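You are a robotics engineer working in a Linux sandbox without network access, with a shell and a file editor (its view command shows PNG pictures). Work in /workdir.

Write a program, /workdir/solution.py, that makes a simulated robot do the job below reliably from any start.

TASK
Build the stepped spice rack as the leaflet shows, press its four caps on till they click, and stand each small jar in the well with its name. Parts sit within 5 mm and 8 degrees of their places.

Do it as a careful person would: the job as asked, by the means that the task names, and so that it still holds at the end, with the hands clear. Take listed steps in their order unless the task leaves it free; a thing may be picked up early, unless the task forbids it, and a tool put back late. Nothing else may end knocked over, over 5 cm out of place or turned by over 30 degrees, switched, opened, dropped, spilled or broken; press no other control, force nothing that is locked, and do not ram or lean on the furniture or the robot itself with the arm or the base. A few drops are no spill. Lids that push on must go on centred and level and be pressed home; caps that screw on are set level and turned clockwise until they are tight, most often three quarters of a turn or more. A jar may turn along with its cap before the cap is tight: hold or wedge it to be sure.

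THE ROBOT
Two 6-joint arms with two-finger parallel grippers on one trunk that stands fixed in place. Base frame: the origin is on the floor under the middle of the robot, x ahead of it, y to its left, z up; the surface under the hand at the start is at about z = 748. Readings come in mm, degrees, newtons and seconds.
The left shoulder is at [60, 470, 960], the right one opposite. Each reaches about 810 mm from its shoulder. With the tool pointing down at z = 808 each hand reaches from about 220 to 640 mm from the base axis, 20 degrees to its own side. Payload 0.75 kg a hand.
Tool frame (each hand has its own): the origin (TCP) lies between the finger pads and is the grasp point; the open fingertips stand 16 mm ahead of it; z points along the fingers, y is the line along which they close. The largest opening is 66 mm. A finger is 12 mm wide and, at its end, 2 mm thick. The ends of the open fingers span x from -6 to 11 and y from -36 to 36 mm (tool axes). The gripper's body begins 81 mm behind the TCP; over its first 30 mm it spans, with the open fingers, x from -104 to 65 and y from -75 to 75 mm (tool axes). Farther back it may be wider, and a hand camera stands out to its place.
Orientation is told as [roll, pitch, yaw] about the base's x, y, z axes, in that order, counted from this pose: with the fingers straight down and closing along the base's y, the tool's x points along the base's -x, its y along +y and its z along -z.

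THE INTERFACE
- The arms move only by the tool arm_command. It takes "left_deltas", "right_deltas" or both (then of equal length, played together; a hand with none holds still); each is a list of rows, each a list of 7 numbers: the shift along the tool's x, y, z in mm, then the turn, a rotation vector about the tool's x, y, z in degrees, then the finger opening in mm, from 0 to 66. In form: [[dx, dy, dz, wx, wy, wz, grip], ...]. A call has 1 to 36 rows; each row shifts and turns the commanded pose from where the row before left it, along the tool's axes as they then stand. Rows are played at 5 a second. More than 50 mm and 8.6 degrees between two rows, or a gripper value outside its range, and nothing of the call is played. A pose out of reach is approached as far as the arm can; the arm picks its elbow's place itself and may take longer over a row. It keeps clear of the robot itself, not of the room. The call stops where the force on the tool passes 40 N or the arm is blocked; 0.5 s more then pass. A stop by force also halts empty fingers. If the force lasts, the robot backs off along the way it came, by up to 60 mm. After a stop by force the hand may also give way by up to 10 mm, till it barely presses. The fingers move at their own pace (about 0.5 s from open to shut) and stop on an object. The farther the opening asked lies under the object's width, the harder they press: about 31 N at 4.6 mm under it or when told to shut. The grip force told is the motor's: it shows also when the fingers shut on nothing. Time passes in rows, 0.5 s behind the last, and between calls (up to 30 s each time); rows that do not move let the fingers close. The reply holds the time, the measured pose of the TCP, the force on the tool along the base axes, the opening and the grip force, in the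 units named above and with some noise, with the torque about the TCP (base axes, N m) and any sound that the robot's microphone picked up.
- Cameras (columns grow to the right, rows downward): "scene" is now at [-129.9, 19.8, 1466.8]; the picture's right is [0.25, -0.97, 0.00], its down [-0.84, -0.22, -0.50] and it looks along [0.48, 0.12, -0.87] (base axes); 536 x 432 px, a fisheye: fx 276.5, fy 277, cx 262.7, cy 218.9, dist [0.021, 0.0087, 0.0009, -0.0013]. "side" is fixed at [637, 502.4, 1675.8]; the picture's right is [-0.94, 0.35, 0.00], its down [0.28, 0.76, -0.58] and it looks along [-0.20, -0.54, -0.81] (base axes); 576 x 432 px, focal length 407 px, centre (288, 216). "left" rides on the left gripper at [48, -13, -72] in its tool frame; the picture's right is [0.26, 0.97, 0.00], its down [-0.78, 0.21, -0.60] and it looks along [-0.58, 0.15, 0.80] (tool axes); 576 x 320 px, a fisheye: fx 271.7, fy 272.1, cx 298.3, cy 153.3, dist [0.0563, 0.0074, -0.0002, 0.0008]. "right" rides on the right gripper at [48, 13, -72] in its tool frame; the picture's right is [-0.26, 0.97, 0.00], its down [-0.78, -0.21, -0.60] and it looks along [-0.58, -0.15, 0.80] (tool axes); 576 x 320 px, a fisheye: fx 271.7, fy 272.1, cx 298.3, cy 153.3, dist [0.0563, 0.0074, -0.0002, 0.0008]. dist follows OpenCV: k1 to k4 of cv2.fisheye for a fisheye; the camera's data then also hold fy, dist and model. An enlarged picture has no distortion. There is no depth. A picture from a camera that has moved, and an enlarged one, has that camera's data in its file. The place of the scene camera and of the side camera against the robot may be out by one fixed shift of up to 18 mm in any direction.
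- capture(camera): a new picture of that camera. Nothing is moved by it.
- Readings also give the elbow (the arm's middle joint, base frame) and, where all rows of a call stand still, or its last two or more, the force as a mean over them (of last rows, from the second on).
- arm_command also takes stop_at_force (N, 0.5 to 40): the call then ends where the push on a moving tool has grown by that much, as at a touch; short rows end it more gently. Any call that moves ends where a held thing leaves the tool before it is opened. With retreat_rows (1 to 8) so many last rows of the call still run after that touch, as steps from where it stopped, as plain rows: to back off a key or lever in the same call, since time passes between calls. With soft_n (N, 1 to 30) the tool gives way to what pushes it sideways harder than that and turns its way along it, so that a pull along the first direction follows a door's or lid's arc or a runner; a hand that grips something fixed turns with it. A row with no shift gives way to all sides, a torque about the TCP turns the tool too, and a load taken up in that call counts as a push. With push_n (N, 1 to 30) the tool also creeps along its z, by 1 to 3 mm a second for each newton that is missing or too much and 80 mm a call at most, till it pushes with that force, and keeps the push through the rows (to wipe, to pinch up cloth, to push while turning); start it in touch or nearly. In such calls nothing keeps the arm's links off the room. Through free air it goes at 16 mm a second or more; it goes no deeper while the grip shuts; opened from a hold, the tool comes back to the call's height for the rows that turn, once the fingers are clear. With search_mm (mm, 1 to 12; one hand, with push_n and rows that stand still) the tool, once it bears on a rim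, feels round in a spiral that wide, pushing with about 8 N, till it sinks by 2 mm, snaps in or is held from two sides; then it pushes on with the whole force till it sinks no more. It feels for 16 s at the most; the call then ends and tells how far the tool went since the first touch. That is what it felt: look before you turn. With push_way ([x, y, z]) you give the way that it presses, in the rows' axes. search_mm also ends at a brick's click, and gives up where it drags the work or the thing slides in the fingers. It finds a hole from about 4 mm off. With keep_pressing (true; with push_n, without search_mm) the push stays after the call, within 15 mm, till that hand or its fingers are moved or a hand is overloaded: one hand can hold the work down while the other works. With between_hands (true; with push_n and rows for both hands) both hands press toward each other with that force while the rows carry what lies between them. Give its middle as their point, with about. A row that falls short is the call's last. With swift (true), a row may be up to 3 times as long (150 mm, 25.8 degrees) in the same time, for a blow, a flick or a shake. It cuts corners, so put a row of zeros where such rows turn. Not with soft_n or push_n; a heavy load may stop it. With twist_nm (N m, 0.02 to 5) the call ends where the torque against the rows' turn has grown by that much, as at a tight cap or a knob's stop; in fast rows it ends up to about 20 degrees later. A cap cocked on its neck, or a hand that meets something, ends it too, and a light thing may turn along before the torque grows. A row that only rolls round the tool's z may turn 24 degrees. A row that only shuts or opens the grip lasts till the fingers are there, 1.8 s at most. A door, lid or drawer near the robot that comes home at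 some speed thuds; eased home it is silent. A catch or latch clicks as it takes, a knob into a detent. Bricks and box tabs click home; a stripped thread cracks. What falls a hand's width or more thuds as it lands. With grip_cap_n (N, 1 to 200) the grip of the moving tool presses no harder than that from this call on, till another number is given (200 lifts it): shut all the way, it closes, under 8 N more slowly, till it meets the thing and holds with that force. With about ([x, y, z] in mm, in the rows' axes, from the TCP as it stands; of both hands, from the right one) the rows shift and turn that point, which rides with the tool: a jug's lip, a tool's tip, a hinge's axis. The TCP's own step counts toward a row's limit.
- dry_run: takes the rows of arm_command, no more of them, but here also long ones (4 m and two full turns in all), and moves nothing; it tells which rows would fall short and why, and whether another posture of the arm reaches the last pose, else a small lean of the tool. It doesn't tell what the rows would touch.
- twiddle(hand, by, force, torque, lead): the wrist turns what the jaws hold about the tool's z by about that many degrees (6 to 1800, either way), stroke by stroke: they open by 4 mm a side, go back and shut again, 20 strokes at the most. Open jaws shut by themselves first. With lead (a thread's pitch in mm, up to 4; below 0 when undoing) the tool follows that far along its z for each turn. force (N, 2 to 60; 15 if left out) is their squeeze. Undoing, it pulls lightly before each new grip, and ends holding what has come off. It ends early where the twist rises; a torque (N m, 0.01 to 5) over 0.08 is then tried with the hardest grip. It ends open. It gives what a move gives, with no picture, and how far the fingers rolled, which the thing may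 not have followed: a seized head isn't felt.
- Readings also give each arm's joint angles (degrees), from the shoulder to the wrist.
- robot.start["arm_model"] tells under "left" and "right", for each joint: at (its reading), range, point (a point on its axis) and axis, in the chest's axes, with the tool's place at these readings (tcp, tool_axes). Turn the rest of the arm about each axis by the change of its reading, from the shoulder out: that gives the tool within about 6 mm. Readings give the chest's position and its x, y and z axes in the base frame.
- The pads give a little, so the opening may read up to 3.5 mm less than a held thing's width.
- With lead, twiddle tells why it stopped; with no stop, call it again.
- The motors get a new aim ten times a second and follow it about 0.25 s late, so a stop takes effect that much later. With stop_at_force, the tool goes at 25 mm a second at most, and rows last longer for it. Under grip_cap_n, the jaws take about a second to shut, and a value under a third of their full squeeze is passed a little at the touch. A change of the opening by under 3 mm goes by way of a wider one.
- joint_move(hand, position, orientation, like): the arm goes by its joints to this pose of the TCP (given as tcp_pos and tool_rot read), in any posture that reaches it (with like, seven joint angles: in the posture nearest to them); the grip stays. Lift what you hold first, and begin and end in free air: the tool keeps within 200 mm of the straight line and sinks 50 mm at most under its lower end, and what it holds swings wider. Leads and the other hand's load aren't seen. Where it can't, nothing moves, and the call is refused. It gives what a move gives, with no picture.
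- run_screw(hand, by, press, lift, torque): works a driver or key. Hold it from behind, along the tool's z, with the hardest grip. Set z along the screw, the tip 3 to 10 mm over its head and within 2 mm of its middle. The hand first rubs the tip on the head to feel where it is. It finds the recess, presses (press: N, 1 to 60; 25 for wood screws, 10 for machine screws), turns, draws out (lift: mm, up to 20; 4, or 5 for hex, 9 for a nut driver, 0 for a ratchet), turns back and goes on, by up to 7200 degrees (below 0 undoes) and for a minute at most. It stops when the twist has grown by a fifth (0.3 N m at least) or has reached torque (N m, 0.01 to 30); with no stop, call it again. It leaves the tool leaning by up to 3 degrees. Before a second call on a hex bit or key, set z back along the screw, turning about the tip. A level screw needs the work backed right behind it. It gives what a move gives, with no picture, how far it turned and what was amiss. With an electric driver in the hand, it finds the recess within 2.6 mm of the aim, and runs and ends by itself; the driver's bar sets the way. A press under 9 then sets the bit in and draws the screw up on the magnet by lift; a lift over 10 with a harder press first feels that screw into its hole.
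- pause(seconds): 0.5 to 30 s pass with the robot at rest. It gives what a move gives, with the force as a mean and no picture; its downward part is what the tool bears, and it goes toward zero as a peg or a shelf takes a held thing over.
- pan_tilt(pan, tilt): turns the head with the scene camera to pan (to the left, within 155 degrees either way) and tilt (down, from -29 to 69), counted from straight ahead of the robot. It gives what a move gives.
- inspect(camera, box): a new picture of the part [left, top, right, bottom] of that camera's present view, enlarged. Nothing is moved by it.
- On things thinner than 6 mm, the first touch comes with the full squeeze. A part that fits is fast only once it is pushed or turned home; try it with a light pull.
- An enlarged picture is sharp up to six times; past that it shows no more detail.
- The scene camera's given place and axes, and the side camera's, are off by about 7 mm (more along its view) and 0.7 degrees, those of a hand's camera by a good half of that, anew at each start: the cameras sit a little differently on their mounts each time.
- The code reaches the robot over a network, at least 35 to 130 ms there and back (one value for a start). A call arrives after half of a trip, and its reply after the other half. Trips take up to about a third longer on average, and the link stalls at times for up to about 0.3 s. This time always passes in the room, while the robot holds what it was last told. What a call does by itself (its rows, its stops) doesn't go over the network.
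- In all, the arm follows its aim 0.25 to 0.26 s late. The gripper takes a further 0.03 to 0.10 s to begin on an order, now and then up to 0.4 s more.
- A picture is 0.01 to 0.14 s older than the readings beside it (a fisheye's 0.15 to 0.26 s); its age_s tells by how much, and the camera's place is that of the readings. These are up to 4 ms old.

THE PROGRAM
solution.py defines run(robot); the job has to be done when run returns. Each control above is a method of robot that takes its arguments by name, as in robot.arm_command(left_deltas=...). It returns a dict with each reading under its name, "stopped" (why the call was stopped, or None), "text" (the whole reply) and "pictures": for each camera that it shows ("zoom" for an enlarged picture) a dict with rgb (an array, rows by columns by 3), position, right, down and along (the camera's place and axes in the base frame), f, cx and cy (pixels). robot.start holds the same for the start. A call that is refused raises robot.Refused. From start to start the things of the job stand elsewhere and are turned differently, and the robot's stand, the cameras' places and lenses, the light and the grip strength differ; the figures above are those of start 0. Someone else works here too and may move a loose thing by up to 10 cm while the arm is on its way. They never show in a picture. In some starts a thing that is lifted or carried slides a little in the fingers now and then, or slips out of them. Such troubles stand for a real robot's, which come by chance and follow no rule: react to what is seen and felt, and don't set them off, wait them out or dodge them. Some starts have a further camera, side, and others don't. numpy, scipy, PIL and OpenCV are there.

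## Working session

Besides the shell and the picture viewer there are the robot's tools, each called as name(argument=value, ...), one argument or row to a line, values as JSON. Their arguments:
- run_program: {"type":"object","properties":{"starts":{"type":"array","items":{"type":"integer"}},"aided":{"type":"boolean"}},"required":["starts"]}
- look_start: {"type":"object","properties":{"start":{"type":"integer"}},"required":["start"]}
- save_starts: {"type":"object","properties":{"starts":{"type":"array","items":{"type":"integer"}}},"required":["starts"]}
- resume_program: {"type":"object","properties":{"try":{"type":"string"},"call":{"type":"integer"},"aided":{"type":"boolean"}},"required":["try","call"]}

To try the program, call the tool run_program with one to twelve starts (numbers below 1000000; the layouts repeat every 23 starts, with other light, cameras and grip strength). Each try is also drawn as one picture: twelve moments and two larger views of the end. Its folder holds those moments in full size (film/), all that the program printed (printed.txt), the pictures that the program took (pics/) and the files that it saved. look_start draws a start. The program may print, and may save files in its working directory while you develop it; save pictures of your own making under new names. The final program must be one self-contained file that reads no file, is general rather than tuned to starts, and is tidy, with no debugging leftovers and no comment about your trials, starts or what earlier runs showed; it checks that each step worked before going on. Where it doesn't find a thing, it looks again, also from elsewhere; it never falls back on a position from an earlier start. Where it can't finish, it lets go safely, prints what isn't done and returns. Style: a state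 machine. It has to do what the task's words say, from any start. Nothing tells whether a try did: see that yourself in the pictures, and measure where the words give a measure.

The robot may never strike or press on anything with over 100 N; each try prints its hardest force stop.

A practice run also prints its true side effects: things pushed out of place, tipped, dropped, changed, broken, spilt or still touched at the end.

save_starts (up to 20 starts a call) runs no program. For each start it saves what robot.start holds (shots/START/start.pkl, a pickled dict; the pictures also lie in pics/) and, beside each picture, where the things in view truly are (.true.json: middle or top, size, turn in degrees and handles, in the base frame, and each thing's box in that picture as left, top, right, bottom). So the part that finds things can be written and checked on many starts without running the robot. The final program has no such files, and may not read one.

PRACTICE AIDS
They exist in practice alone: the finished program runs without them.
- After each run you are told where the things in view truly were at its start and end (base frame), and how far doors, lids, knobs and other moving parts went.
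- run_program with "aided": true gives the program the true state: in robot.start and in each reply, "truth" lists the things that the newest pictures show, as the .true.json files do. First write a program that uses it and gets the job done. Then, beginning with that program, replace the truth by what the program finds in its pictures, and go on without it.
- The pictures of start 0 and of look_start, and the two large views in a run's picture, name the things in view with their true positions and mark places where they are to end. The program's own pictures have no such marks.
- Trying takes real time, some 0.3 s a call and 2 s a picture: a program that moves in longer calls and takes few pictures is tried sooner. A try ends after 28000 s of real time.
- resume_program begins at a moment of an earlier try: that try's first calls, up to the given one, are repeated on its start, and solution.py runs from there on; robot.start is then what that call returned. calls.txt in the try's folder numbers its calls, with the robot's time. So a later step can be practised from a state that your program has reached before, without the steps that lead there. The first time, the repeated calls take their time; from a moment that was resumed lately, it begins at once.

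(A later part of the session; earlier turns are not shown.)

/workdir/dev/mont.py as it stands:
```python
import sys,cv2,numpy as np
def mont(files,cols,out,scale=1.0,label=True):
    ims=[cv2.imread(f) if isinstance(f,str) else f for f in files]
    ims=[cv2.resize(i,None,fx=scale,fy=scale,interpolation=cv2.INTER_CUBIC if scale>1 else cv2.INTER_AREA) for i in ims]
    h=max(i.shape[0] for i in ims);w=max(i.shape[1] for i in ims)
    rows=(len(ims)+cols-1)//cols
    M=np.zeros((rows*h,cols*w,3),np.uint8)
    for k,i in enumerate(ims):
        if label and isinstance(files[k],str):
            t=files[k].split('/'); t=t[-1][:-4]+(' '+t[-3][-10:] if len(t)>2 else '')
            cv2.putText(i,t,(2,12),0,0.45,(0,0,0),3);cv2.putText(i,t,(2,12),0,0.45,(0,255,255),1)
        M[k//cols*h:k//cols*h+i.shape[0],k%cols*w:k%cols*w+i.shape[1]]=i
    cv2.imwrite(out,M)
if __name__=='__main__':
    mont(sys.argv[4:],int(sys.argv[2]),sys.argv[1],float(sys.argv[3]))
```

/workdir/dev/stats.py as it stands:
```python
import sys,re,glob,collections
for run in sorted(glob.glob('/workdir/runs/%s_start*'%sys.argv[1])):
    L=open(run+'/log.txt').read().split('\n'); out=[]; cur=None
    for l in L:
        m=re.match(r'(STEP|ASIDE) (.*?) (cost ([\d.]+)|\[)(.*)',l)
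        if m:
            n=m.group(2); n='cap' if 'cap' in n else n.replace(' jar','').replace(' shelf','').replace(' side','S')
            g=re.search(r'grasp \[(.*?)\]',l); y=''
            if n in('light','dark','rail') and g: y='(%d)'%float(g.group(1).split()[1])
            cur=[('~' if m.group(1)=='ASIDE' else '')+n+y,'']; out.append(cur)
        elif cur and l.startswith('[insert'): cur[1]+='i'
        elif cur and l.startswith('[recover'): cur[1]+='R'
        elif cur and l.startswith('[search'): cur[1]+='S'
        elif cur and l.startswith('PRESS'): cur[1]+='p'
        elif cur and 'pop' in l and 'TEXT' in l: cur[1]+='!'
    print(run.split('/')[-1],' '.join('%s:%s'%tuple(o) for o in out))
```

run_program(
  starts=[102,103,105,106,107,108,109,110,111,112],
)

```text
start 102: the program ran to its end; ended at 1076 s after 591 calls; force stops 0; side effects: none; picture: runs/033_start102/film.png
truly, at the start (base frame, mm): spice rack plinth middle [543.0, -62.0, 770.0], turned -90.0 degrees; stepped side middle [378.0, 29.0, 822.0], turned 180.0 degrees; stepped side middle [377.0, -151.0, 822.0], turned 180.0 degrees; small salt jar middle [368.0, -388.0, 795.0], turned -179.0 degrees; small paprika jar middle [498.0, -265.0, 795.0], turned 106.0 degrees; small dill jar middle [320.0, -478.0, 795.0], turned -116.0 degrees; small turmeric jar middle [502.0, -350.0, 795.0], turned -167.0 degrees; small pepper jar middle [322.0, -67.0, 795.0], turned -101.0 degrees; light jar shelf middle [484.0, 209.0, 767.0], turned 0.0 degrees; small cinnamon jar middle [471.0, -430.0, 795.0], turned -145.0 degrees; small poppy jar middle [673.0, -337.0, 783.0], turned -93.0 degrees; small curry jar middle [403.0, -295.0, 795.0], turned 105.0 degrees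; small sumac jar middle [550.0, -435.0, 795.0], turned -155.0 degrees; small rose jar middle [545.0, -561.0, 768.0], turned 176.0 degrees; dark jar shelf middle [548.0, 365.0, 767.0], turned 22.0 degrees; notched rail middle [484.0, 142.0, 770.0], turned 0.0 degrees
truly, at the end (base frame, mm): spice rack plinth middle [545.0, -62.0, 770.0], turned -91.0 degrees; stepped side middle [547.0, 84.0, 830.0], turned -91.0 degrees; stepped side middle [544.0, -206.0, 830.0], turned -91.0 degrees; small salt jar middle [506.0, 42.0, 840.0], turned 141.0 degrees; small paprika jar middle [506.0, -9.0, 840.0], turned 152.0 degrees; small dill jar middle [505.0, -60.0, 840.0], turned 163.0 degrees; small turmeric jar middle [504.0, -113.0, 840.0], turned 112.0 degrees; small pepper jar middle [504.0, -164.0, 840.0], turned -102.0 degrees; light jar shelf middle [504.0, -61.0, 805.0], turned -91.0 degrees; small cinnamon jar middle [567.0, 41.0, 888.0], turned -106.0 degrees; small poppy jar middle [567.0, -9.0, 888.0], turned -63.0 degrees; small curry jar middle [567.0, -60.0, 888.0], turned 94.0 degrees; small sumac jar middle [566.0, -112.0, 888.0], turned -95.0 degrees; small rose jar middle [567.0, -164.0, 888.0], turned -20.0 degrees; dark jar shelf middle [567.0, -62.0, 853.0], turned -90.0 degrees; notched rail middle [609.0, -63.0, 883.0], turned -91.0 degrees
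Backing off: stopped in row 9 (left hand): the held thing left the tool; the commanded pose is now the measured one
The rack is built and filled.

start 103: the program ran to its end; ended at 1065 s after 544 calls; force stops 0; side effects: none; picture: runs/033_start103/film.png
truly, at the start (base frame, mm): spice rack plinth middle [544.0, 89.0, 770.0], turned -90.0 degrees; stepped side middle [380.0, 180.0, 822.0], turned 180.0 degrees; stepped side middle [379.0, 0.0, 822.0], turned 180.0 degrees; small salt jar middle [362.0, -248.0, 795.0], turned 109.0 degrees; small paprika jar middle [377.0, -389.0, 783.0], turned -8.0 degrees; small dill jar middle [345.0, -146.0, 795.0], turned -155.0 degrees; small turmeric jar middle [696.0, -167.0, 783.0], turned -135.0 degrees; small pepper jar middle [620.0, -150.0, 795.0], turned 50.0 degrees; light jar shelf middle [450.0, 377.0, 767.0], turned -170.0 degrees; small cinnamon jar middle [408.0, -172.0, 795.0], turned 173.0 degrees; small poppy jar middle [494.0, -388.0, 783.0], turned 4.0 degrees; small curry jar middle [511.0, -289.0, 795.0], turned 163.0 degrees; small sumac jar middle [675.0, -316.0, 783.0], turned 45.0 degrees; small rose jar middle [595.0, -306.0, 795.0], turned -8.0 degrees; dark jar shelf middle [447.0, 536.0, 763.0], turned -177.0 degrees; notched rail middle [486.0, 293.0, 770.0], turned 0.0 degrees
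truly, at the end (base frame, mm): spice rack plinth middle [544.0, 90.0, 770.0], turned -90.0 degrees; stepped side middle [544.0, 235.0, 830.0], turned -90.0 degrees; stepped side middle [543.0, -55.0, 830.0], turned -90.0 degrees; small salt jar middle [501.0, 193.0, 840.0], turned 129.0 degrees; small paprika jar middle [501.0, 141.0, 840.0], turned 11.0 degrees; small dill jar middle [500.0, 92.0, 840.0], turned -145.0 degrees; small turmeric jar middle [503.0, 41.0, 840.0], turned -105.0 degrees; small pepper jar middle [501.0, -11.0, 840.0], turned 36.0 degrees; light jar shelf middle [502.0, 91.0, 805.0], turned -90.0 degrees; small cinnamon jar middle [564.0, 191.0, 888.0], turned 123.0 degrees; small poppy jar middle [565.0, 139.0, 888.0], turned 13.0 degrees; small curry jar middle [566.0, 89.0, 888.0], turned -157.0 degrees; small sumac jar middle [563.0, 37.0, 888.0], turned 61.0 degrees; small rose jar middle [563.0, -13.0, 888.0], turned -28.0 degrees; dark jar shelf middle [564.0, 89.0, 853.0], turned -90.0 degrees; notched rail middle [607.0, 90.0, 883.0], turned -90.0 degrees
Backing off: stopped in row 4 (right hand): the held thing left the tool; the commanded pose is now the measured one
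The rack is built and filled.

start 105: the program ran to its end; ended at 923 s after 489 calls; force stops 0; side effects: none; picture: runs/033_start105/film.png
truly, at the start (base frame, mm): spice rack plinth middle [500.0, -10.0, 770.0], turned -90.0 degrees; stepped side middle [335.0, 80.0, 822.0], turned -180.0 degrees; stepped side middle [335.0, -100.0, 822.0], turned -180.0 degrees; small salt jar middle [504.0, -212.0, 795.0], turned -145.0 degrees; small paprika jar middle [507.0, -320.0, 795.0], turned 149.0 degrees; small dill jar middle [515.0, -503.0, 768.0], turned 1.0 degrees; small turmeric jar middle [398.0, -333.0, 795.0], turned 129.0 degrees; small pepper jar middle [354.0, -258.0, 795.0], turned -10.0 degrees; light jar shelf middle [440.0, 260.0, 767.0], turned 0.0 degrees; small cinnamon jar middle [520.0, -388.0, 795.0], turned 57.0 degrees; small poppy jar middle [585.0, -502.0, 768.0], turned -2.0 degrees; small curry jar middle [421.0, -414.0, 795.0], turned -173.0 degrees; small sumac jar middle [667.0, -342.0, 783.0], turned -36.0 degrees; small rose jar middle [665.0, -266.0, 783.0], turned -86.0 degrees; dark jar shelf middle [440.0, 350.0, 767.0], turned 0.0 degrees; notched rail middle [440.0, 193.0, 770.0], turned 0.0 degrees
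truly, at the end (base frame, mm): spice rack plinth middle [502.0, -9.0, 770.0], turned -89.0 degrees; stepped side middle [500.0, 136.0, 830.0], turned -89.0 degrees; stepped side middle [503.0, -154.0, 830.0], turned -89.0 degrees; small salt jar middle [461.0, 94.0, 840.0], turned -154.0 degrees; small paprika jar middle [461.0, 43.0, 840.0], turned 139.0 degrees; small dill jar middle [462.0, -9.0, 840.0], turned 93.0 degrees; small turmeric jar middle [461.0, -60.0, 840.0], turned 118.0 degrees; small pepper jar middle [463.0, -112.0, 840.0], turned -10.0 degrees; light jar shelf middle [460.0, -9.0, 805.0], turned -89.0 degrees; small cinnamon jar middle [522.0, 94.0, 888.0], turned -22.0 degrees; small poppy jar middle [524.0, 44.0, 888.0], turned 34.0 degrees; small curry jar middle [523.0, -8.0, 888.0], turned -175.0 degrees; small sumac jar middle [524.0, -58.0, 888.0], turned 25.0 degrees; small rose jar middle [524.0, -108.0, 888.0], turned -101.0 degrees; dark jar shelf middle [523.0, -8.0, 853.0], turned -89.0 degrees; notched rail middle [565.0, -8.0, 883.0], turned -89.0 degrees
Backing off: stopped in row 18 (left hand): the held thing left the tool; the commanded pose is now the measured one
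Backing off: stopped in row 4 (right hand): the held thing left the tool; the commanded pose is now the measured one
The rack is built and filled.

start 106: the program ran to its end; ended at 1224 s after 626 calls; force stops 0; side effects: none; picture: runs/033_start106/film.png
truly, at the start (base frame, mm): spice rack plinth middle [591.0, 95.0, 770.0], turned -90.0 degrees; stepped side middle [426.0, 184.0, 822.0], turned -180.0 degrees; stepped side middle [427.0, 4.0, 822.0], turned -180.0 degrees; small salt jar middle [727.0, -296.0, 783.0], turned 106.0 degrees; small paprika jar middle [401.0, -321.0, 795.0], turned -135.0 degrees; small dill jar middle [499.0, -382.0, 783.0], turned -5.0 degrees; small turmeric jar middle [544.0, -113.0, 795.0], turned 131.0 degrees; small pepper jar middle [541.0, -192.0, 795.0], turned 100.0 degrees; light jar shelf middle [530.0, 364.0, 767.0], turned 0.0 degrees; small cinnamon jar middle [635.0, -123.0, 795.0], turned 117.0 degrees; small poppy jar middle [584.0, -269.0, 795.0], turned 139.0 degrees; small curry jar middle [511.0, -272.0, 795.0], turned -52.0 degrees; small sumac jar middle [586.0, -392.0, 783.0], turned 128.0 degrees; small rose jar middle [761.0, -189.0, 783.0], turned 91.0 degrees; dark jar shelf middle [607.0, 518.0, 767.0], turned 155.0 degrees; notched rail middle [530.0, 297.0, 770.0], turned 0.0 degrees
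truly, at the end (base frame, mm): spice rack plinth middle [552.0, 96.0, 770.0], turned -89.0 degrees; stepped side middle [550.0, 240.0, 830.0], turned -89.0 degrees; stepped side middle [555.0, -50.0, 830.0], turned -89.0 degrees; small salt jar middle [511.0, 197.0, 840.0], turned 107.0 degrees; small paprika jar middle [509.0, 147.0, 840.0], turned -115.0 degrees; small dill jar middle [512.0, 96.0, 840.0], turned 26.0 degrees; small turmeric jar middle [513.0, 45.0, 840.0], turned -168.0 degrees; small pepper jar middle [514.0, -5.0, 840.0], turned 121.0 degrees; light jar shelf middle [511.0, 95.0, 805.0], turned -89.0 degrees; small cinnamon jar middle [572.0, 197.0, 888.0], turned 58.0 degrees; small poppy jar middle [575.0, 145.0, 888.0], turned -30.0 degrees; small curry jar middle [576.0, 96.0, 888.0], turned -39.0 degrees; small sumac jar middle [577.0, 43.0, 888.0], turned 168.0 degrees; small rose jar middle [576.0, -6.0, 888.0], turned 72.0 degrees; dark jar shelf middle [575.0, 95.0, 853.0], turned -89.0 degrees; notched rail middle [616.0, 97.0, 883.0], turned -89.0 degrees
The rack is built and filled.

start 107: the program ran to its end; ended at 1396 s after 679 calls; force stops 0; side effects: none; picture: runs/033_start107/film.png
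truly, at the start (base frame, mm): spice rack plinth middle [490.0, 99.0, 770.0], turned 85.0 degrees; stepped side middle [335.0, 180.0, 822.0], turned 180.0 degrees; stepped side middle [335.0, 0.0, 822.0], turned 180.0 degrees; small salt jar middle [641.0, -318.0, 783.0], turned 11.0 degrees; small paprika jar middle [566.0, -362.0, 783.0], turned 136.0 degrees; small dill jar middle [353.0, -126.0, 795.0], turned 2.0 degrees; small turmeric jar middle [672.0, -178.0, 768.0], turned 92.0 degrees; small pepper jar middle [494.0, -297.0, 795.0], turned 101.0 degrees; light jar shelf middle [440.0, 360.0, 767.0], turned 0.0 degrees; small cinnamon jar middle [542.0, -200.0, 795.0], turned 37.0 degrees; small poppy jar middle [490.0, -125.0, 795.0], turned -105.0 degrees; small curry jar middle [395.0, -296.0, 795.0], turned 32.0 degrees; small sumac jar middle [570.0, -278.0, 795.0], turned -81.0 degrees; small rose jar middle [333.0, -373.0, 783.0], turned -179.0 degrees; dark jar shelf middle [511.0, 452.0, 767.0], turned 177.0 degrees; notched rail middle [440.0, 293.0, 770.0], turned 0.0 degrees
truly, at the end (base frame, mm): spice rack plinth middle [489.0, 98.0, 770.0], turned 84.0 degrees; stepped side middle [504.0, 242.0, 830.0], turned -96.0 degrees; stepped side middle [476.0, -46.0, 830.0], turned -96.0 degrees; small salt jar middle [459.0, 202.0, 840.0], turned -14.0 degrees; small paprika jar middle [454.0, 153.0, 840.0], turned -179.0 degrees; small dill jar middle [447.0, 101.0, 840.0], turned 7.0 degrees; small turmeric jar middle [443.0, 51.0, 840.0], turned 57.0 degrees; small pepper jar middle [439.0, -1.0, 840.0], turned 106.0 degrees; light jar shelf middle [448.0, 101.0, 805.0], turned -96.0 degrees; small cinnamon jar middle [519.0, 197.0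, 888.0], turned -168.0 degrees; small poppy jar middle [515.0, 146.0, 888.0], turned 160.0 degrees; small curry jar middle [512.0, 95.0, 888.0], turned 57.0 degrees; small sumac jar middle [506.0, 47.0, 888.0], turned -67.0 degrees; small rose jar middle [502.0, -4.0, 888.0], turned 76.0 degrees; dark jar shelf middle [511.0, 96.0, 853.0], turned -95.0 degrees; notched rail middle [553.0, 92.0, 883.0], turned -96.0 degrees
The rack is built and filled.

start 108: the program ran to its end; ended at 1121 s after 595 calls; force stops 0; side effects: none; picture: runs/033_start108/film.png
truly, at the start (base frame, mm): spice rack plinth middle [600.0, 40.0, 770.0], turned -90.0 degrees; stepped side middle [435.0, 130.0, 822.0], turned -180.0 degrees; stepped side middle [435.0, -50.0, 822.0], turned -180.0 degrees; small salt jar middle [476.0, -185.0, 795.0], turned 118.0 degrees; small paprika jar middle [606.0, -427.0, 783.0], turned 134.0 degrees; small dill jar middle [516.0, -312.0, 795.0], turned -76.0 degrees; small turmeric jar middle [644.0, -228.0, 795.0], turned 1.0 degrees; small pepper jar middle [584.0, -314.0, 795.0], turned -84.0 degrees; light jar shelf middle [540.0, 310.0, 767.0], turned 0.0 degrees; small cinnamon jar middle [745.0, -235.0, 783.0], turned -35.0 degrees; small poppy jar middle [372.0, -438.0, 783.0], turned -121.0 degrees; small curry jar middle [509.0, -373.0, 795.0], turned 96.0 degrees; small sumac jar middle [701.0, -386.0, 795.0], turned -20.0 degrees; small rose jar middle [536.0, -435.0, 783.0], turned -151.0 degrees; dark jar shelf middle [540.0, 400.0, 767.0], turned 0.0 degrees; notched rail middle [540.0, 243.0, 770.0], turned 0.0 degrees
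truly, at the end (base frame, mm): spice rack plinth middle [572.0, 41.0, 770.0], turned -81.0 degrees; stepped side middle [551.0, 185.0, 830.0], turned -81.0 degrees; stepped side middle [595.0, -102.0, 830.0], turned -81.0 degrees; small salt jar middle [518.0, 135.0, 840.0], turned -123.0 degrees; small paprika jar middle [526.0, 85.0, 840.0], turned -99.0 degrees; small dill jar middle [533.0, 36.0, 840.0], turned -68.0 degrees; small turmeric jar middle [539.0, -14.0, 840.0], turned 69.0 degrees; small pepper jar middle [547.0, -65.0, 840.0], turned -116.0 degrees; light jar shelf middle [532.0, 35.0, 805.0], turned -81.0 degrees; small cinnamon jar middle [579.0, 145.0, 888.0], turned -117.0 degrees; small poppy jar middle [588.0, 94.0, 888.0], turned -84.0 degrees; small curry jar middle [595.0, 44.0, 888.0], turned -170.0 degrees; small sumac jar middle [603.0, -5.0, 888.0], turned -52.0 degrees; small rose jar middle [611.0, -56.0, 888.0], turned -153.0 degrees; dark jar shelf middle [594.0, 45.0, 853.0], turned -81.0 degrees; notched rail middle [635.0, 51.0, 883.0], turned -81.0 degrees
Backing off: stopped in row 9 (right hand): the held thing left the tool; the commanded pose is now the measured one
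The rack is built and filled.

start 109: the program ran to its end; ended at 867 s after 439 calls; force stops 0; side effects: none; picture: runs/033_start109/film.png
truly, at the start (base frame, mm): spice rack plinth middle [505.0, -2.0, 770.0], turned -91.0 degrees; stepped side middle [341.0, 91.0, 822.0], turned 179.0 degrees; stepped side middle [338.0, -89.0, 822.0], turned 179.0 degrees; small salt jar middle [319.0, -333.0, 795.0], turned 86.0 degrees; small paprika jar middle [599.0, -231.0, 795.0], turned 178.0 degrees; small dill jar middle [416.0, -488.0, 783.0], turned 138.0 degrees; small turmeric jar middle [513.0, -483.0, 783.0], turned 78.0 degrees; small pepper jar middle [305.0, -497.0, 783.0], turned -37.0 degrees; light jar shelf middle [449.0, 269.0, 767.0], turned -1.0 degrees; small cinnamon jar middle [650.0, -477.0, 768.0], turned 44.0 degrees; small poppy jar middle [408.0, -210.0, 795.0], turned -82.0 degrees; small curry jar middle [287.0, -250.0, 795.0], turned -105.0 degrees; small sumac jar middle [606.0, -334.0, 795.0], turned -114.0 degrees; small rose jar middle [536.0, -324.0, 795.0], turned 164.0 degrees; dark jar shelf middle [453.0, 425.0, 767.0], turned -160.0 degrees; notched rail middle [448.0, 202.0, 770.0], turned -1.0 degrees
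truly, at the end (base frame, mm): spice rack plinth middle [505.0, -1.0, 770.0], turned -91.0 degrees; stepped side middle [507.0, 144.0, 830.0], turned -91.0 degrees; stepped side middle [504.0, -146.0, 830.0], turned -91.0 degrees; small salt jar middle [463.0, 100.0, 840.0], turned 26.0 degrees; small paprika jar middle [465.0, 50.0, 840.0], turned -143.0 degrees; small dill jar middle [462.0, 0.0, 840.0], turned 147.0 degrees; small turmeric jar middle [463.0, -50.0, 840.0], turned 107.0 degrees; small pepper jar middle [461.0, -102.0, 840.0], turned 103.0 degrees; light jar shelf middle [463.0, -1.0, 805.0], turned -91.0 degrees; small cinnamon jar middle [526.0, 99.0, 888.0], turned 33.0 degrees; small poppy jar middle [527.0, 51.0, 888.0], turned -22.0 degrees; small curry jar middle [527.0, 0.0, 888.0], turned -165.0 degrees; small sumac jar middle [527.0, -51.0, 888.0], turned -85.0 degrees; small rose jar middle [527.0, -102.0, 888.0], turned 164.0 degrees; dark jar shelf middle [526.0, -2.0, 853.0], turned -90.0 degrees; notched rail middle [568.0, -2.0, 883.0], turned -91.0 degrees
The rack is built and filled.

start 110: the program ran to its end; ended at 1074 s after 544 calls; force stops 0; side effects: none; picture: runs/033_start110/film.png
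truly, at the start (base frame, mm): spice rack plinth middle [500.0, 90.0, 770.0], turned -90.0 degrees; stepped side middle [335.0, 180.0, 822.0], turned -180.0 degrees; stepped side middle [335.0, 0.0, 822.0], turned -180.0 degrees; small salt jar middle [552.0, -277.0, 795.0], turned -138.0 degrees; small paprika jar middle [429.0, -388.0, 783.0], turned -170.0 degrees; small dill jar middle [501.0, -212.0, 795.0], turned 164.0 degrees; small turmeric jar middle [285.0, -56.0, 795.0], turned -132.0 degrees; small pepper jar middle [368.0, -321.0, 795.0], turned -9.0 degrees; light jar shelf middle [440.0, 360.0, 767.0], turned 0.0 degrees; small cinnamon jar middle [518.0, -114.0, 795.0], turned -39.0 degrees; small poppy jar middle [655.0, -264.0, 783.0], turned -163.0 degrees; small curry jar middle [291.0, 36.0, 795.0], turned 19.0 degrees; small sumac jar middle [359.0, -262.0, 795.0], turned 103.0 degrees; small rose jar middle [288.0, -179.0, 795.0], turned -121.0 degrees; dark jar shelf middle [438.0, 526.0, 766.0], turned 143.0 degrees; notched rail middle [440.0, 293.0, 770.0], turned 0.0 degrees
truly, at the end (base frame, mm): spice rack plinth middle [500.0, 90.0, 770.0], turned -90.0 degrees; stepped side middle [500.0, 236.0, 830.0], turned -90.0 degrees; stepped side middle [501.0, -54.0, 830.0], turned -90.0 degrees; small salt jar middle [459.0, 194.0, 840.0], turned -79.0 degrees; small paprika jar middle [458.0, 142.0, 840.0], turned 92.0 degrees; small dill jar middle [460.0, 93.0, 840.0], turned 153.0 degrees; small turmeric jar middle [458.0, 41.0, 840.0], turned -82.0 degrees; small pepper jar middle [458.0, -12.0, 840.0], turned -69.0 degrees; light jar shelf middle [459.0, 91.0, 805.0], turned -90.0 degrees; small cinnamon jar middle [519.0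, 195.0, 888.0], turned 41.0 degrees; small poppy jar middle [521.0, 142.0, 888.0], turned 138.0 degrees; small curry jar middle [521.0, 90.0, 888.0], turned -40.0 degrees; small sumac jar middle [522.0, 41.0, 888.0], turned 72.0 degrees; small rose jar middle [523.0, -10.0, 888.0], turned -82.0 degrees; dark jar shelf middle [521.0, 91.0, 853.0], turned -90.0 degrees; notched rail middle [563.0, 91.0, 883.0], turned -90.0 degrees
The rack is built and filled.

start 111: the program ran to its end; ended at 1211 s after 650 calls; force stops 0; side effects: none; picture: runs/033_start111/film.png
truly, at the start (base frame, mm): spice rack plinth middle [606.0, 76.0, 770.0], turned -92.0 degrees; stepped side middle [443.0, 171.0, 822.0], turned 178.0 degrees; stepped side middle [438.0, -9.0, 822.0], turned 178.0 degrees; small salt jar middle [462.0, -410.0, 768.0], turned -2.0 degrees; small paprika jar middle [595.0, -422.0, 783.0], turned 116.0 degrees; small dill jar middle [557.0, -148.0, 795.0], turned 115.0 degrees; small turmeric jar middle [533.0, -417.0, 783.0], turned 178.0 degrees; small pepper jar middle [451.0, -286.0, 795.0], turned -142.0 degrees; light jar shelf middle [553.0, 348.0, 767.0], turned -2.0 degrees; small cinnamon jar middle [393.0, -206.0, 795.0], turned -12.0 degrees; small poppy jar middle [671.0, -381.0, 783.0], turned 146.0 degrees; small curry jar middle [533.0, -224.0, 795.0], turned 128.0 degrees; small sumac jar middle [687.0, -235.0, 795.0], turned 2.0 degrees; small rose jar middle [372.0, -137.0, 795.0], turned -9.0 degrees; dark jar shelf middle [581.0, 502.0, 767.0], turned -171.0 degrees; notched rail middle [552.0, 281.0, 770.0], turned -2.0 degrees
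truly, at the end (base frame, mm): spice rack plinth middle [571.0, 75.0, 770.0], turned -83.0 degrees; stepped side middle [555.0, 220.0, 830.0], turned -83.0 degrees; stepped side middle [589.0, -68.0, 830.0], turned -83.0 degrees; small salt jar middle [519.0, 172.0, 840.0], turned -103.0 degrees; small paprika jar middle [525.0, 123.0, 840.0], turned -138.0 degrees; small dill jar middle [531.0, 71.0, 840.0], turned -89.0 degrees; small turmeric jar middle [537.0, 22.0, 840.0], turned -165.0 degrees; small pepper jar middle [544.0, -29.0, 840.0], turned 175.0 degrees; light jar shelf middle [531.0, 71.0, 805.0], turned -83.0 degrees; small cinnamon jar middle [582.0, 178.0, 888.0], turned -55.0 degrees; small poppy jar middle [587.0, 128.0, 888.0], turned -87.0 degrees; small curry jar middle [594.0, 77.0, 888.0], turned 145.0 degrees; small sumac jar middle [599.0, 28.0, 888.0], turned -62.0 degrees; small rose jar middle [605.0, -22.0, 888.0], turned 18.0 degrees; dark jar shelf middle [592.0, 78.0, 853.0], turned -83.0 degrees; notched rail middle [635.0, 83.0, 883.0], turned -83.0 degrees
The rack is built and filled.

start 112: the program ran to its end; ended at 917 s after 444 calls; force stops 0; side effects: none; picture: runs/033_start112/film.png
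truly, at the start (base frame, mm): spice rack plinth middle [500.0, -10.0, 770.0], turned -90.0 degrees; stepped side middle [335.0, 80.0, 822.0], turned -180.0 degrees; stepped side middle [335.0, -100.0, 822.0], turned -180.0 degrees; small salt jar middle [289.0, -82.0, 795.0], turned -104.0 degrees; small paprika jar middle [500.0, -306.0, 795.0], turned -84.0 degrees; small dill jar middle [275.0, -227.0, 795.0], turned -68.0 degrees; small turmeric jar middle [424.0, -234.0, 795.0], turned 46.0 degrees; small pepper jar middle [332.0, -315.0, 795.0], turned -10.0 degrees; light jar shelf middle [546.0, 274.0, 767.0], turned 178.0 degrees; small cinnamon jar middle [650.0, -376.0, 783.0], turned 56.0 degrees; small poppy jar middle [668.0, -300.0, 783.0], turned 104.0 degrees; small curry jar middle [472.0, -382.0, 795.0], turned -17.0 degrees; small sumac jar middle [279.0, -480.0, 783.0], turned -136.0 degrees; small rose jar middle [551.0, -437.0, 795.0], turned 177.0 degrees; dark jar shelf middle [412.0, 410.0, 767.0], turned 178.0 degrees; notched rail middle [424.0, 195.0, 770.0], turned -178.0 degrees
truly, at the end (base frame, mm): spice rack plinth middle [501.0, -10.0, 770.0], turned -90.0 degrees; stepped side middle [500.0, 135.0, 830.0], turned -90.0 degrees; stepped side middle [501.0, -155.0, 830.0], turned -90.0 degrees; small salt jar middle [459.0, 92.0, 840.0], turned -42.0 degrees; small paprika jar middle [460.0, 43.0, 840.0], turned -84.0 degrees; small dill jar middle [458.0, -9.0, 840.0], turned -125.0 degrees; small turmeric jar middle [459.0, -60.0, 840.0], turned 36.0 degrees; small pepper jar middle [460.0, -112.0, 840.0], turned -11.0 degrees; light jar shelf middle [459.0, -10.0, 805.0], turned -90.0 degrees; small cinnamon jar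 middle [523.0, 92.0, 888.0], turned -23.0 degrees; small poppy jar middle [523.0, 42.0, 888.0], turned 123.0 degrees; small curry jar middle [524.0, -10.0, 888.0], turned -8.0 degrees; small sumac jar middle [523.0, -60.0, 888.0], turned 174.0 degrees; small rose jar middle [522.0, -113.0, 888.0], turned 176.0 degrees; dark jar shelf middle [522.0, -10.0, 853.0], turned -90.0 degrees; notched rail middle [564.0, -10.0, 883.0], turned 90.0 degrees
The rack is built and filled.
```

```bash
cd /workdir; python dev/stats.py 033; grep -a '^front' runs/033_*/log.txt | cut -c1-200; python dev/mont.py v/end.png 4 0.7 $(for s in 102 103 105 106 107 108 109 110 111 112; do ls runs/033_start$s/pics/*zoom.png | sort -V | tail -1; done); for s in runs/033_*; do echo $s snaps $(grep -a TEXT $s/log.txt | grep -ao snap | wc -l) pops $(grep -a TEXT $s/log.txt | grep -ao pop | wc -l) other $(grep -a TEXT $s/log.txt | grep -av 'snap\|pop' | tr '\n' ' '); done
```

```text
033_start102 leftS:ii rightS:i light(52):i ~rail: dark(-4):RS dark(-4): dark(-92):iiii cap:ip cap:ip cap: cap:ip cap:ip rail(-80): rail(-80): rail(-80): rail(-80): rail(-97):i rose:i sumac:i curry:i poppy:i cinnamon: cinnamon:i pepper:i turmeric:i dill:i paprika:i salt:ii
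033_start103 leftS:ii rightS: rightS:i light(44):i dark(50):i cap:ip cap:ip cap: cap:ip cap:ip rail(97):i rose:i sumac:i curry: curry:i poppy: poppy:i cinnamon:i pepper:RS pepper:i turmeric:i dill:i paprika: paprika:i salt: salt:i
033_start105 leftS:i rightS:i light(21):i dark(7):i cap:RS cap: cap:ip cap:ip cap: cap:ip cap:ip rail(82):i rose:RS rose:i sumac:i curry:i poppy:i cinnamon: cinnamon:i pepper:i turmeric:i dill:i paprika:i salt:i
033_start106 leftS:i rightS: rightS:i light(18):i dark(-24): dark(41):ii cap: cap:ip cap:iip cap: cap:ip cap: cap:ip rail(82):i rose:i sumac: sumac:i curry: curry:ii poppy: poppy:i cinnamon: cinnamon:i pepper:i turmeric:i dill: dill:ii paprika: paprika:iii salt: salt:i
033_start107 leftS:i rightS:i light(-4):i dark(44):i cap:ip cap:ip cap:ip cap:i!i!i!ipppp rail(73):i!pppp rose:ii sumac:i curry: curry:i poppy: poppy:i cinnamon: cinnamon:i pepper:i turmeric: turmeric:i dill:ii paprika: paprika:i salt:SS salt:i
033_start108 leftS:i rightS: rightS:i light(41):i dark(-4): dark(72):i cap:ip cap:ip cap: cap:ip ~sumac: cap:ip rail(100):i rose:i sumac:i curry: curry:i poppy: poppy:iii cinnamon: cinnamon:i pepper:i turmeric:ii dill:i paprika:RS paprika: paprika:i salt: salt:i
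033_start109 leftS:i rightS:i light(21):i dark(72):i cap:ip cap:ip cap: cap:ip cap:ip rail(97):i rose:i sumac:i curry:i poppy:i cinnamon: cinnamon:i pepper:i turmeric:i dill:i paprika:i salt:i
033_start110 leftS:i rightS:ii light(-2):ii dark(21):i cap: cap:ip cap:ip cap: cap:ip cap: cap:ip rail(76):i rose:i sumac:i curry:i poppy: poppy:i cinnamon: cinnamon:i pepper:i turmeric:i dill:i paprika: paprika:i salt: salt:i
033_start111 leftS:i rightS: rightS:ii light(21):i dark(4): dark(72):i cap:S cap:ip cap:ip cap:S cap:S cap:S cap: cap:ipS cap:ip rail(100):i rose:i sumac: sumac:i curry: curry:i poppy: poppy:i cinnamon:i pepper:i turmeric:iiii dill: dill:i paprika: paprika:i salt: salt:i
033_start112 leftS:i rightS:i light(27):i dark(72):i cap: cap:ip cap:ip cap: cap:ip cap: cap:ip rail(82):i rose:i sumac:i curry:i poppy:i cinnamon: cinnamon:i pepper:i turmeric:i dill:i paprika:i salt:i
runs/033_start102/log.txt:front [0.5 0.5]
runs/033_start103/log.txt:front [0.46 0.53]
runs/033_start105/log.txt:front [0.48]
runs/033_start106/log.txt:front [0.43 0.42 0.46 0.49]
runs/033_start107/log.txt:front [ 0.43  0.5  -0.28]
runs/033_start108/log.txt:front [0.6  0.57]
runs/033_start109/log.txt:front [0.49 0.57]
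runs/033_start110/log.txt:front [0.52 0.46]
runs/033_start111/log.txt:front [0.52 0.52]
runs/033_start112/log.txt:front [0.47 0.47]
runs/033_start102 snaps 3 pops 0 other
runs/033_start103 snaps 4 pops 0 other
runs/033_start105 snaps 4 pops 0 other TEXT heard: thud
runs/033_start106 snaps 4 pops 0 other
runs/033_start107 snaps 7 pops 4 other
runs/033_start108 snaps 4 pops 0 other
runs/033_start109 snaps 4 pops 0 other
runs/033_start110 snaps 4 pops 0 other
runs/033_start111 snaps 4 pops 0 other
runs/033_start112 snaps 4 pops 0 other
```

View /workdir/v/end.png

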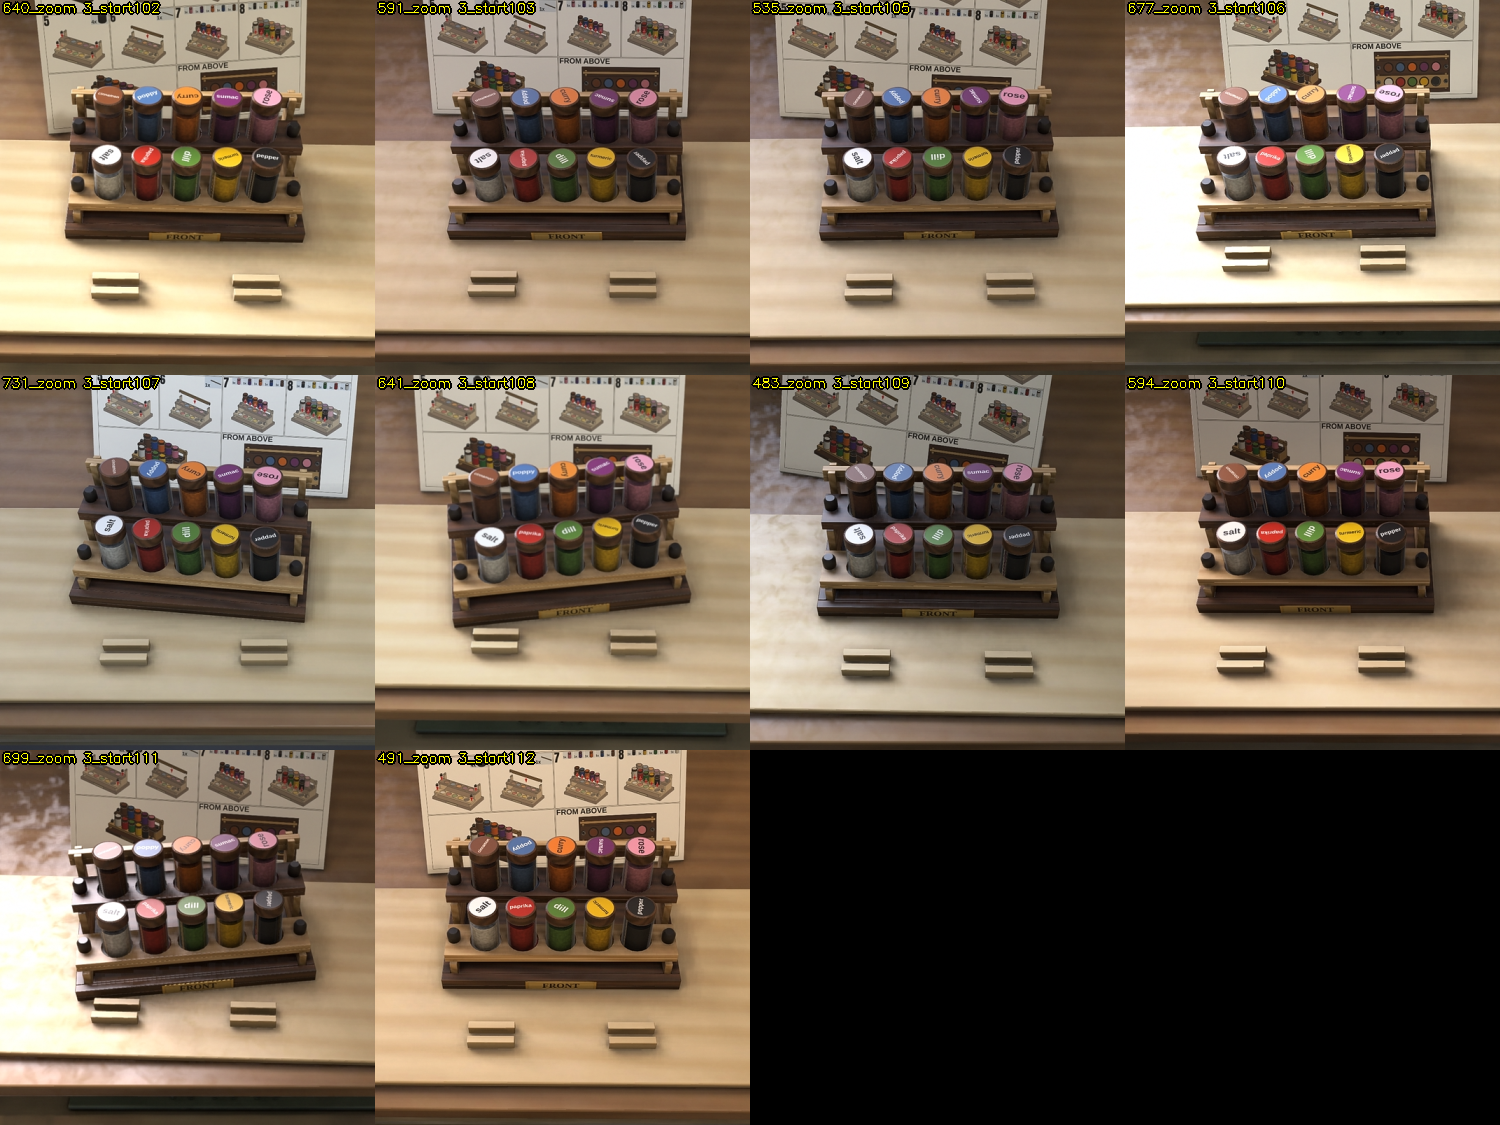

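```bash
cd /workdir; grep -a 'STEP.*cap\|PRESS\|  press\|TEXT\|STAYS\|IN?\|felt' runs/033_start102/log.txt | sed -n '/cap/,/rail/p' | head -40 | cut -c1-170; echo; grep -a 'STEP.*cap\|STEP rail\|STEP rose\|PRESS\|  press\|TEXT\|STAYS\|IN?\|felt\|tap\|sweep\|home' runs/033_start107/log.txt | sed -n '/cap/,/rose/p' | cut -c1-150
```

```text
STEP left cap of the light shelf cost 9.0 [('right', 487.0, 91.0)] grasp [-6.  0. 21.] tilt 50
  felt [[-0.5, 0.1, 1.2]]
  IN? True [[0.8, 0.9, 2.1]]
  STAYS [[0.4, 0.3, 0.8]]
PRESS left cap of the light shelf left 0.2 {}
  press 8.0 [ 0.53  1.76 -0.36] [-2.9  2.5  8.7]
  press 14.0 [ 0.54  1.96 -0.46] [-3.6  3.7 14.9]
  press 20.0 [ 0.53  2.06 -0.58] [-0.2  1.4 19.6]
  press 26.0 [ 0.51  2.15 -0.6 ] [-1.3  2.2 23. ]
STEP right cap of the light shelf cost 5.8 [('right', 480.0, -198.0)] grasp [ 2.  0. 23.] tilt 10
  felt [[0.2, -0.9, 1.1]]
  IN? True [[0.8, -0.4, 1.0]]
  STAYS [[0.9, 0.2, -1.0]]
PRESS right cap of the light shelf right 0.0 {}
   TEXT heard: snap
  press 8.0 [ 0.34 -1.32 -0.87] [-4.3 -2.5  7.9]
STEP left cap of the dark shelf cost 13.7 [('right', 315.0, -11.0), ('left', 550.0, 90.0)] grasp [ 6.  0. 21.] tilt 30
STEP left cap of the dark shelf cost 6.2 [('left', 550.0, 90.0)] grasp [-2.  0. 23.] tilt 30
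  felt [[0.6, -0.4, 2.5]]
  IN? True [[-0.2, -0.1, 0.2]]
  STAYS [[-0.1, -0.1, 0.3]]
PRESS left cap of the dark shelf left 1.0 {'snap': 1}
   TEXT heard: snap
  press 8.0 [-0.71 -0.21  1.29] [-2.8  2.3 10.2]
STEP right cap of the dark shelf cost 6.2 [('right', 548.0, -200.0)] grasp [ 0.  0. 23.] tilt 20
  felt [[0.5, -0.0, 0.6]]
  IN? True [[0.6, -0.4, 0.8]]
   TEXT heard: snap
  STAYS [[0.8, -0.4, -0.5]]
PRESS right cap of the dark shelf right 0.0 {'snap': 3}
  press 8.0 [-0.36 -0.42  0.44] [-5.4 -2.7 10.5]
  press 14.0 [-0.26 -0.32  0.23] [ 9.5  4.1 17.5]
  press 20.0 [-0.26 -0.32  0.24] [-9.1 -4.6 16.3]
  press 26.0 [-0.57 -1.52 -0.04] [-10.6  -5.5  18.6]
  STAYS [[1.5, -0.8, -0.3], [-0.1, -0.1, 1.3]]
  felt [[-0.3, -0.5, 0.7]]
  IN? True [[-2.6, 1.3, 0.9]]
  STAYS [[-0.1, -0.4, -0.0]]
  felt [[-0.5, 1.2, 0.3]]
  IN? True [[-1.4, 0.0, 0.4]]

STEP left cap of the light shelf cost 5.8 [('left', 460.0, 248.0)] grasp [ 4.  0. 22.] tilt 0
  felt [[1.2, -0.3, 0.7]]
  IN? True [[0.3, 0.2, 1.0]]
  STAYS [[1.3, 0.2, -0.9]]
PRESS left cap of the light shelf left 0.0 {}
  press 8.0 [-0.01 -0.41  1.26] [-1.5  0.6  9.4]
   TEXT heard: snap
  press 14.0 [-0.12  0.4   0.06] [ 4.  -2.6 14.9]
STEP right cap of the light shelf cost 5.8 [('right', 435.0, -41.0)] grasp [ 4.  0. 22.] tilt 0
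  felt [[0.2, 0.0, 0.8]]
  IN? True [[-0.2, -0.2, 0.5]]
  STAYS [[-0.3, -0.8, -0.5]]
PRESS right cap of the light shelf right 0.0 {'snap': 1}
   TEXT heard: snap
  press 8.0 [-0.13 -1.25 -0.81] [-5.8 -6.3  9.1]
STEP left cap of the dark shelf cost 5.8 [('left', 524.0, 242.0)] grasp [ 4.  0. 22.] tilt 0
  felt [[1.3, -0.0, 0.2]]
  IN? True [[1.1, -0.1, -0.3]]
  STAYS [[0.5, -0.1, 0.7]]
PRESS left cap of the dark shelf left 0.0 {'snap': 2}
   TEXT heard: snap
  press 8.0 [ 0.96 -0.48  0.66] [-4.6  2.3  8.7]
STEP right cap of the dark shelf cost 5.9 [('right', 496.0, -46.0)] grasp [ 0.  0. 23.] tilt 20
   TEXT heard: pop
  felt [[1.7, 1.4, 5.7]]
  IN? True [[2.5, -0.8, 1.6]]
   TEXT heard: snap
   TEXT heard: pop
  felt [[1.1, 3.2, 6.4]]
  IN? True [[0.8, 1.7, 7.1]]
   TEXT heard: snap
   TEXT heard: pop
  felt [[1.2, 3.3, 6.9]]
  IN? True [[0.8, 2.0, 7.4]]
   TEXT heard: snap
  felt [[2.5, -2.4, 0.9]]
  IN? True [[2.6, -1.1, 1.3]]
  STAYS [[1.9, 0.3, -0.5]]
PRESS right cap of the dark shelf right 0.2 {'snap': 6, 'pop': 3}
  press 8.0 [-0.13  0.51 -0.39] [ 5.7  5.2 12.1]
  press 14.0 [-0.43 -0.4  -0.69] [ 8.3  8.5 17. ]
  press 20.0 [-0.54 -0.6  -0.78] [ 1.3  1.4 16.5]
  press 26.0 [-0.74 -0.91 -0.9 ] [-2.  -2.1 20.6]
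PRESS left cap of the dark shelf left 0.0 {'snap': 6, 'pop': 3}
  press 8.0 [1.14 0.1  0.65] [-7.9  4.   8.8]
  press 14.0 [1.14 0.1  0.55] [ 3.8 -1.5 15.9]
  press 20.0 [ 1.24 -0.1   0.45] [-5.5  2.7 18.2]
  press 26.0 [ 1.34 -0.1   0.35] [ 5.4 -2.3 23.8]
PRESS right cap of the light shelf right 0.0 {'snap': 6, 'pop': 3}
  press 8.0 [-0.77 -0.71 -1.13] [ 0.4  1.  10.9]
  press 14.0 [-0.87 -1.3  -1.21] [-6.4 -6.4 11.8]
  press 20.0 [-0.58 -0.5  -1.33] [ 5.2  6.5 20.1]
  press 26.0 [-0.78 -1.   -1.32] [-3.7 -4.7 19.7]
PRESS left cap of the light shelf left 0.0 {'snap': 6, 'pop': 3}
  press 8.0 [0.6  0.29 0.67] [-3.1  1.4  8.2]
  press 14.0 [0.5  0.29 0.37] [ 0.6 -0.1 13.6]
  press 20.0 [0.5  0.19 0.27] [ 1.5 -0.7 17.4]
  press 26.0 [0.4  0.19 0.17] [ 1.3 -1.9 21.5]
STEP rail cost 6.5 [('left', 553.0, 94.0)] grasp [ 0. 73. 22.] tilt 10
[tap call 300 t 609 cpu 92 real 767]
  tap 0.0 9.4 [[3.0, 1.0, 10.2], [3.0, 1.1, 7.0]]
  sweep -4.5 9.0 [[0.6, -0.7, 8.9], [0.6, -0.5, 9.3]]
  sweep 5.5 8.9 [[1.0, -1.0, 8.3], [0.9, -0.9, 10.7]]
  sweep -6.0 1.9 [[-0.4, 0.9, 2.3], [-0.1, 1.1, 0.6]]
   TEXT heard: pop
  home 1.9 [[0.5, -0.2, 1.8], [1.2, -0.1, 2.2]]
   TEXT heard: snap
  STAYS [[0.1, 0.0, 0.0], [-0.2, -0.2, 0.3]]
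PRESS right cap of the dark shelf right 0.3 {'snap': 7, 'pop': 4}
  press 8.0 [-2.17 -0.69 -0.88] [-6.5 -6.7  7.4]
  press 14.0 [-2.07 -0.58 -1.05] [-3.8 -4.7 12.8]
  press 20.0 [-1.57 -0.17 -1.15] [ 4.9  6.2 20.3]
  press 26.0 [-1.17  0.13 -1.56] [ 8.2 10.8 23.5]
PRESS left cap of the dark shelf left 0.0 {'snap': 7, 'pop': 4}
  press 8.0 [0.77 0.83 0.41] [ 1.4 -0.5 10. ]
  press 14.0 [0.87 0.83 0.31] [ 9.8 -4.6 16.1]
  press 20.0 [0.77 1.03 0.01] [-7.6  3.4 14.6]
  press 26.0 [ 0.97  0.93 -0.19] [10.  -5.1 24.3]
PRESS right cap of the light shelf right 0.0 {'snap': 7, 'pop': 4}
  press 8.0 [-0.21 -0.25 -1.11] [-7.9 -8.8  9. ]
  press 14.0 [-0.21 -0.24 -1.21] [-5.9 -6.9 12.9]
  press 20.0 [-0.21 -0.25 -1.32] [ 3.3  3.9 17.7]
  press 26.0 [-0.11 -0.56 -1.53] [ 4.8  5.6 23.2]
PRESS left cap of the light shelf left 0.0 {'snap': 7, 'pop': 4}
  press 8.0 [0.13 0.59 0.34] [-3.2  2.   8.5]
  press 14.0 [0.13 0.59 0.24] [-0.4  0.1 13.9]
  press 20.0 [0.13 0.69 0.14] [-0.9  0.1 18.7]
  press 26.0 [0.13 0.59 0.04] [ 1.1 -0.9 23.3]
STEP rose jar cost 5.4 [('right', 502.0, -4.0)] grasp [-1.  0. 73.] tilt 30
```

```bash
cd /workdir; python dev/mont.py v/t.png 2 1 $(ls runs/033_start107/pics/*zoom.png | sort -V | sed -n '2p;3p;7p;8p')
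```

```text
(no output)
```

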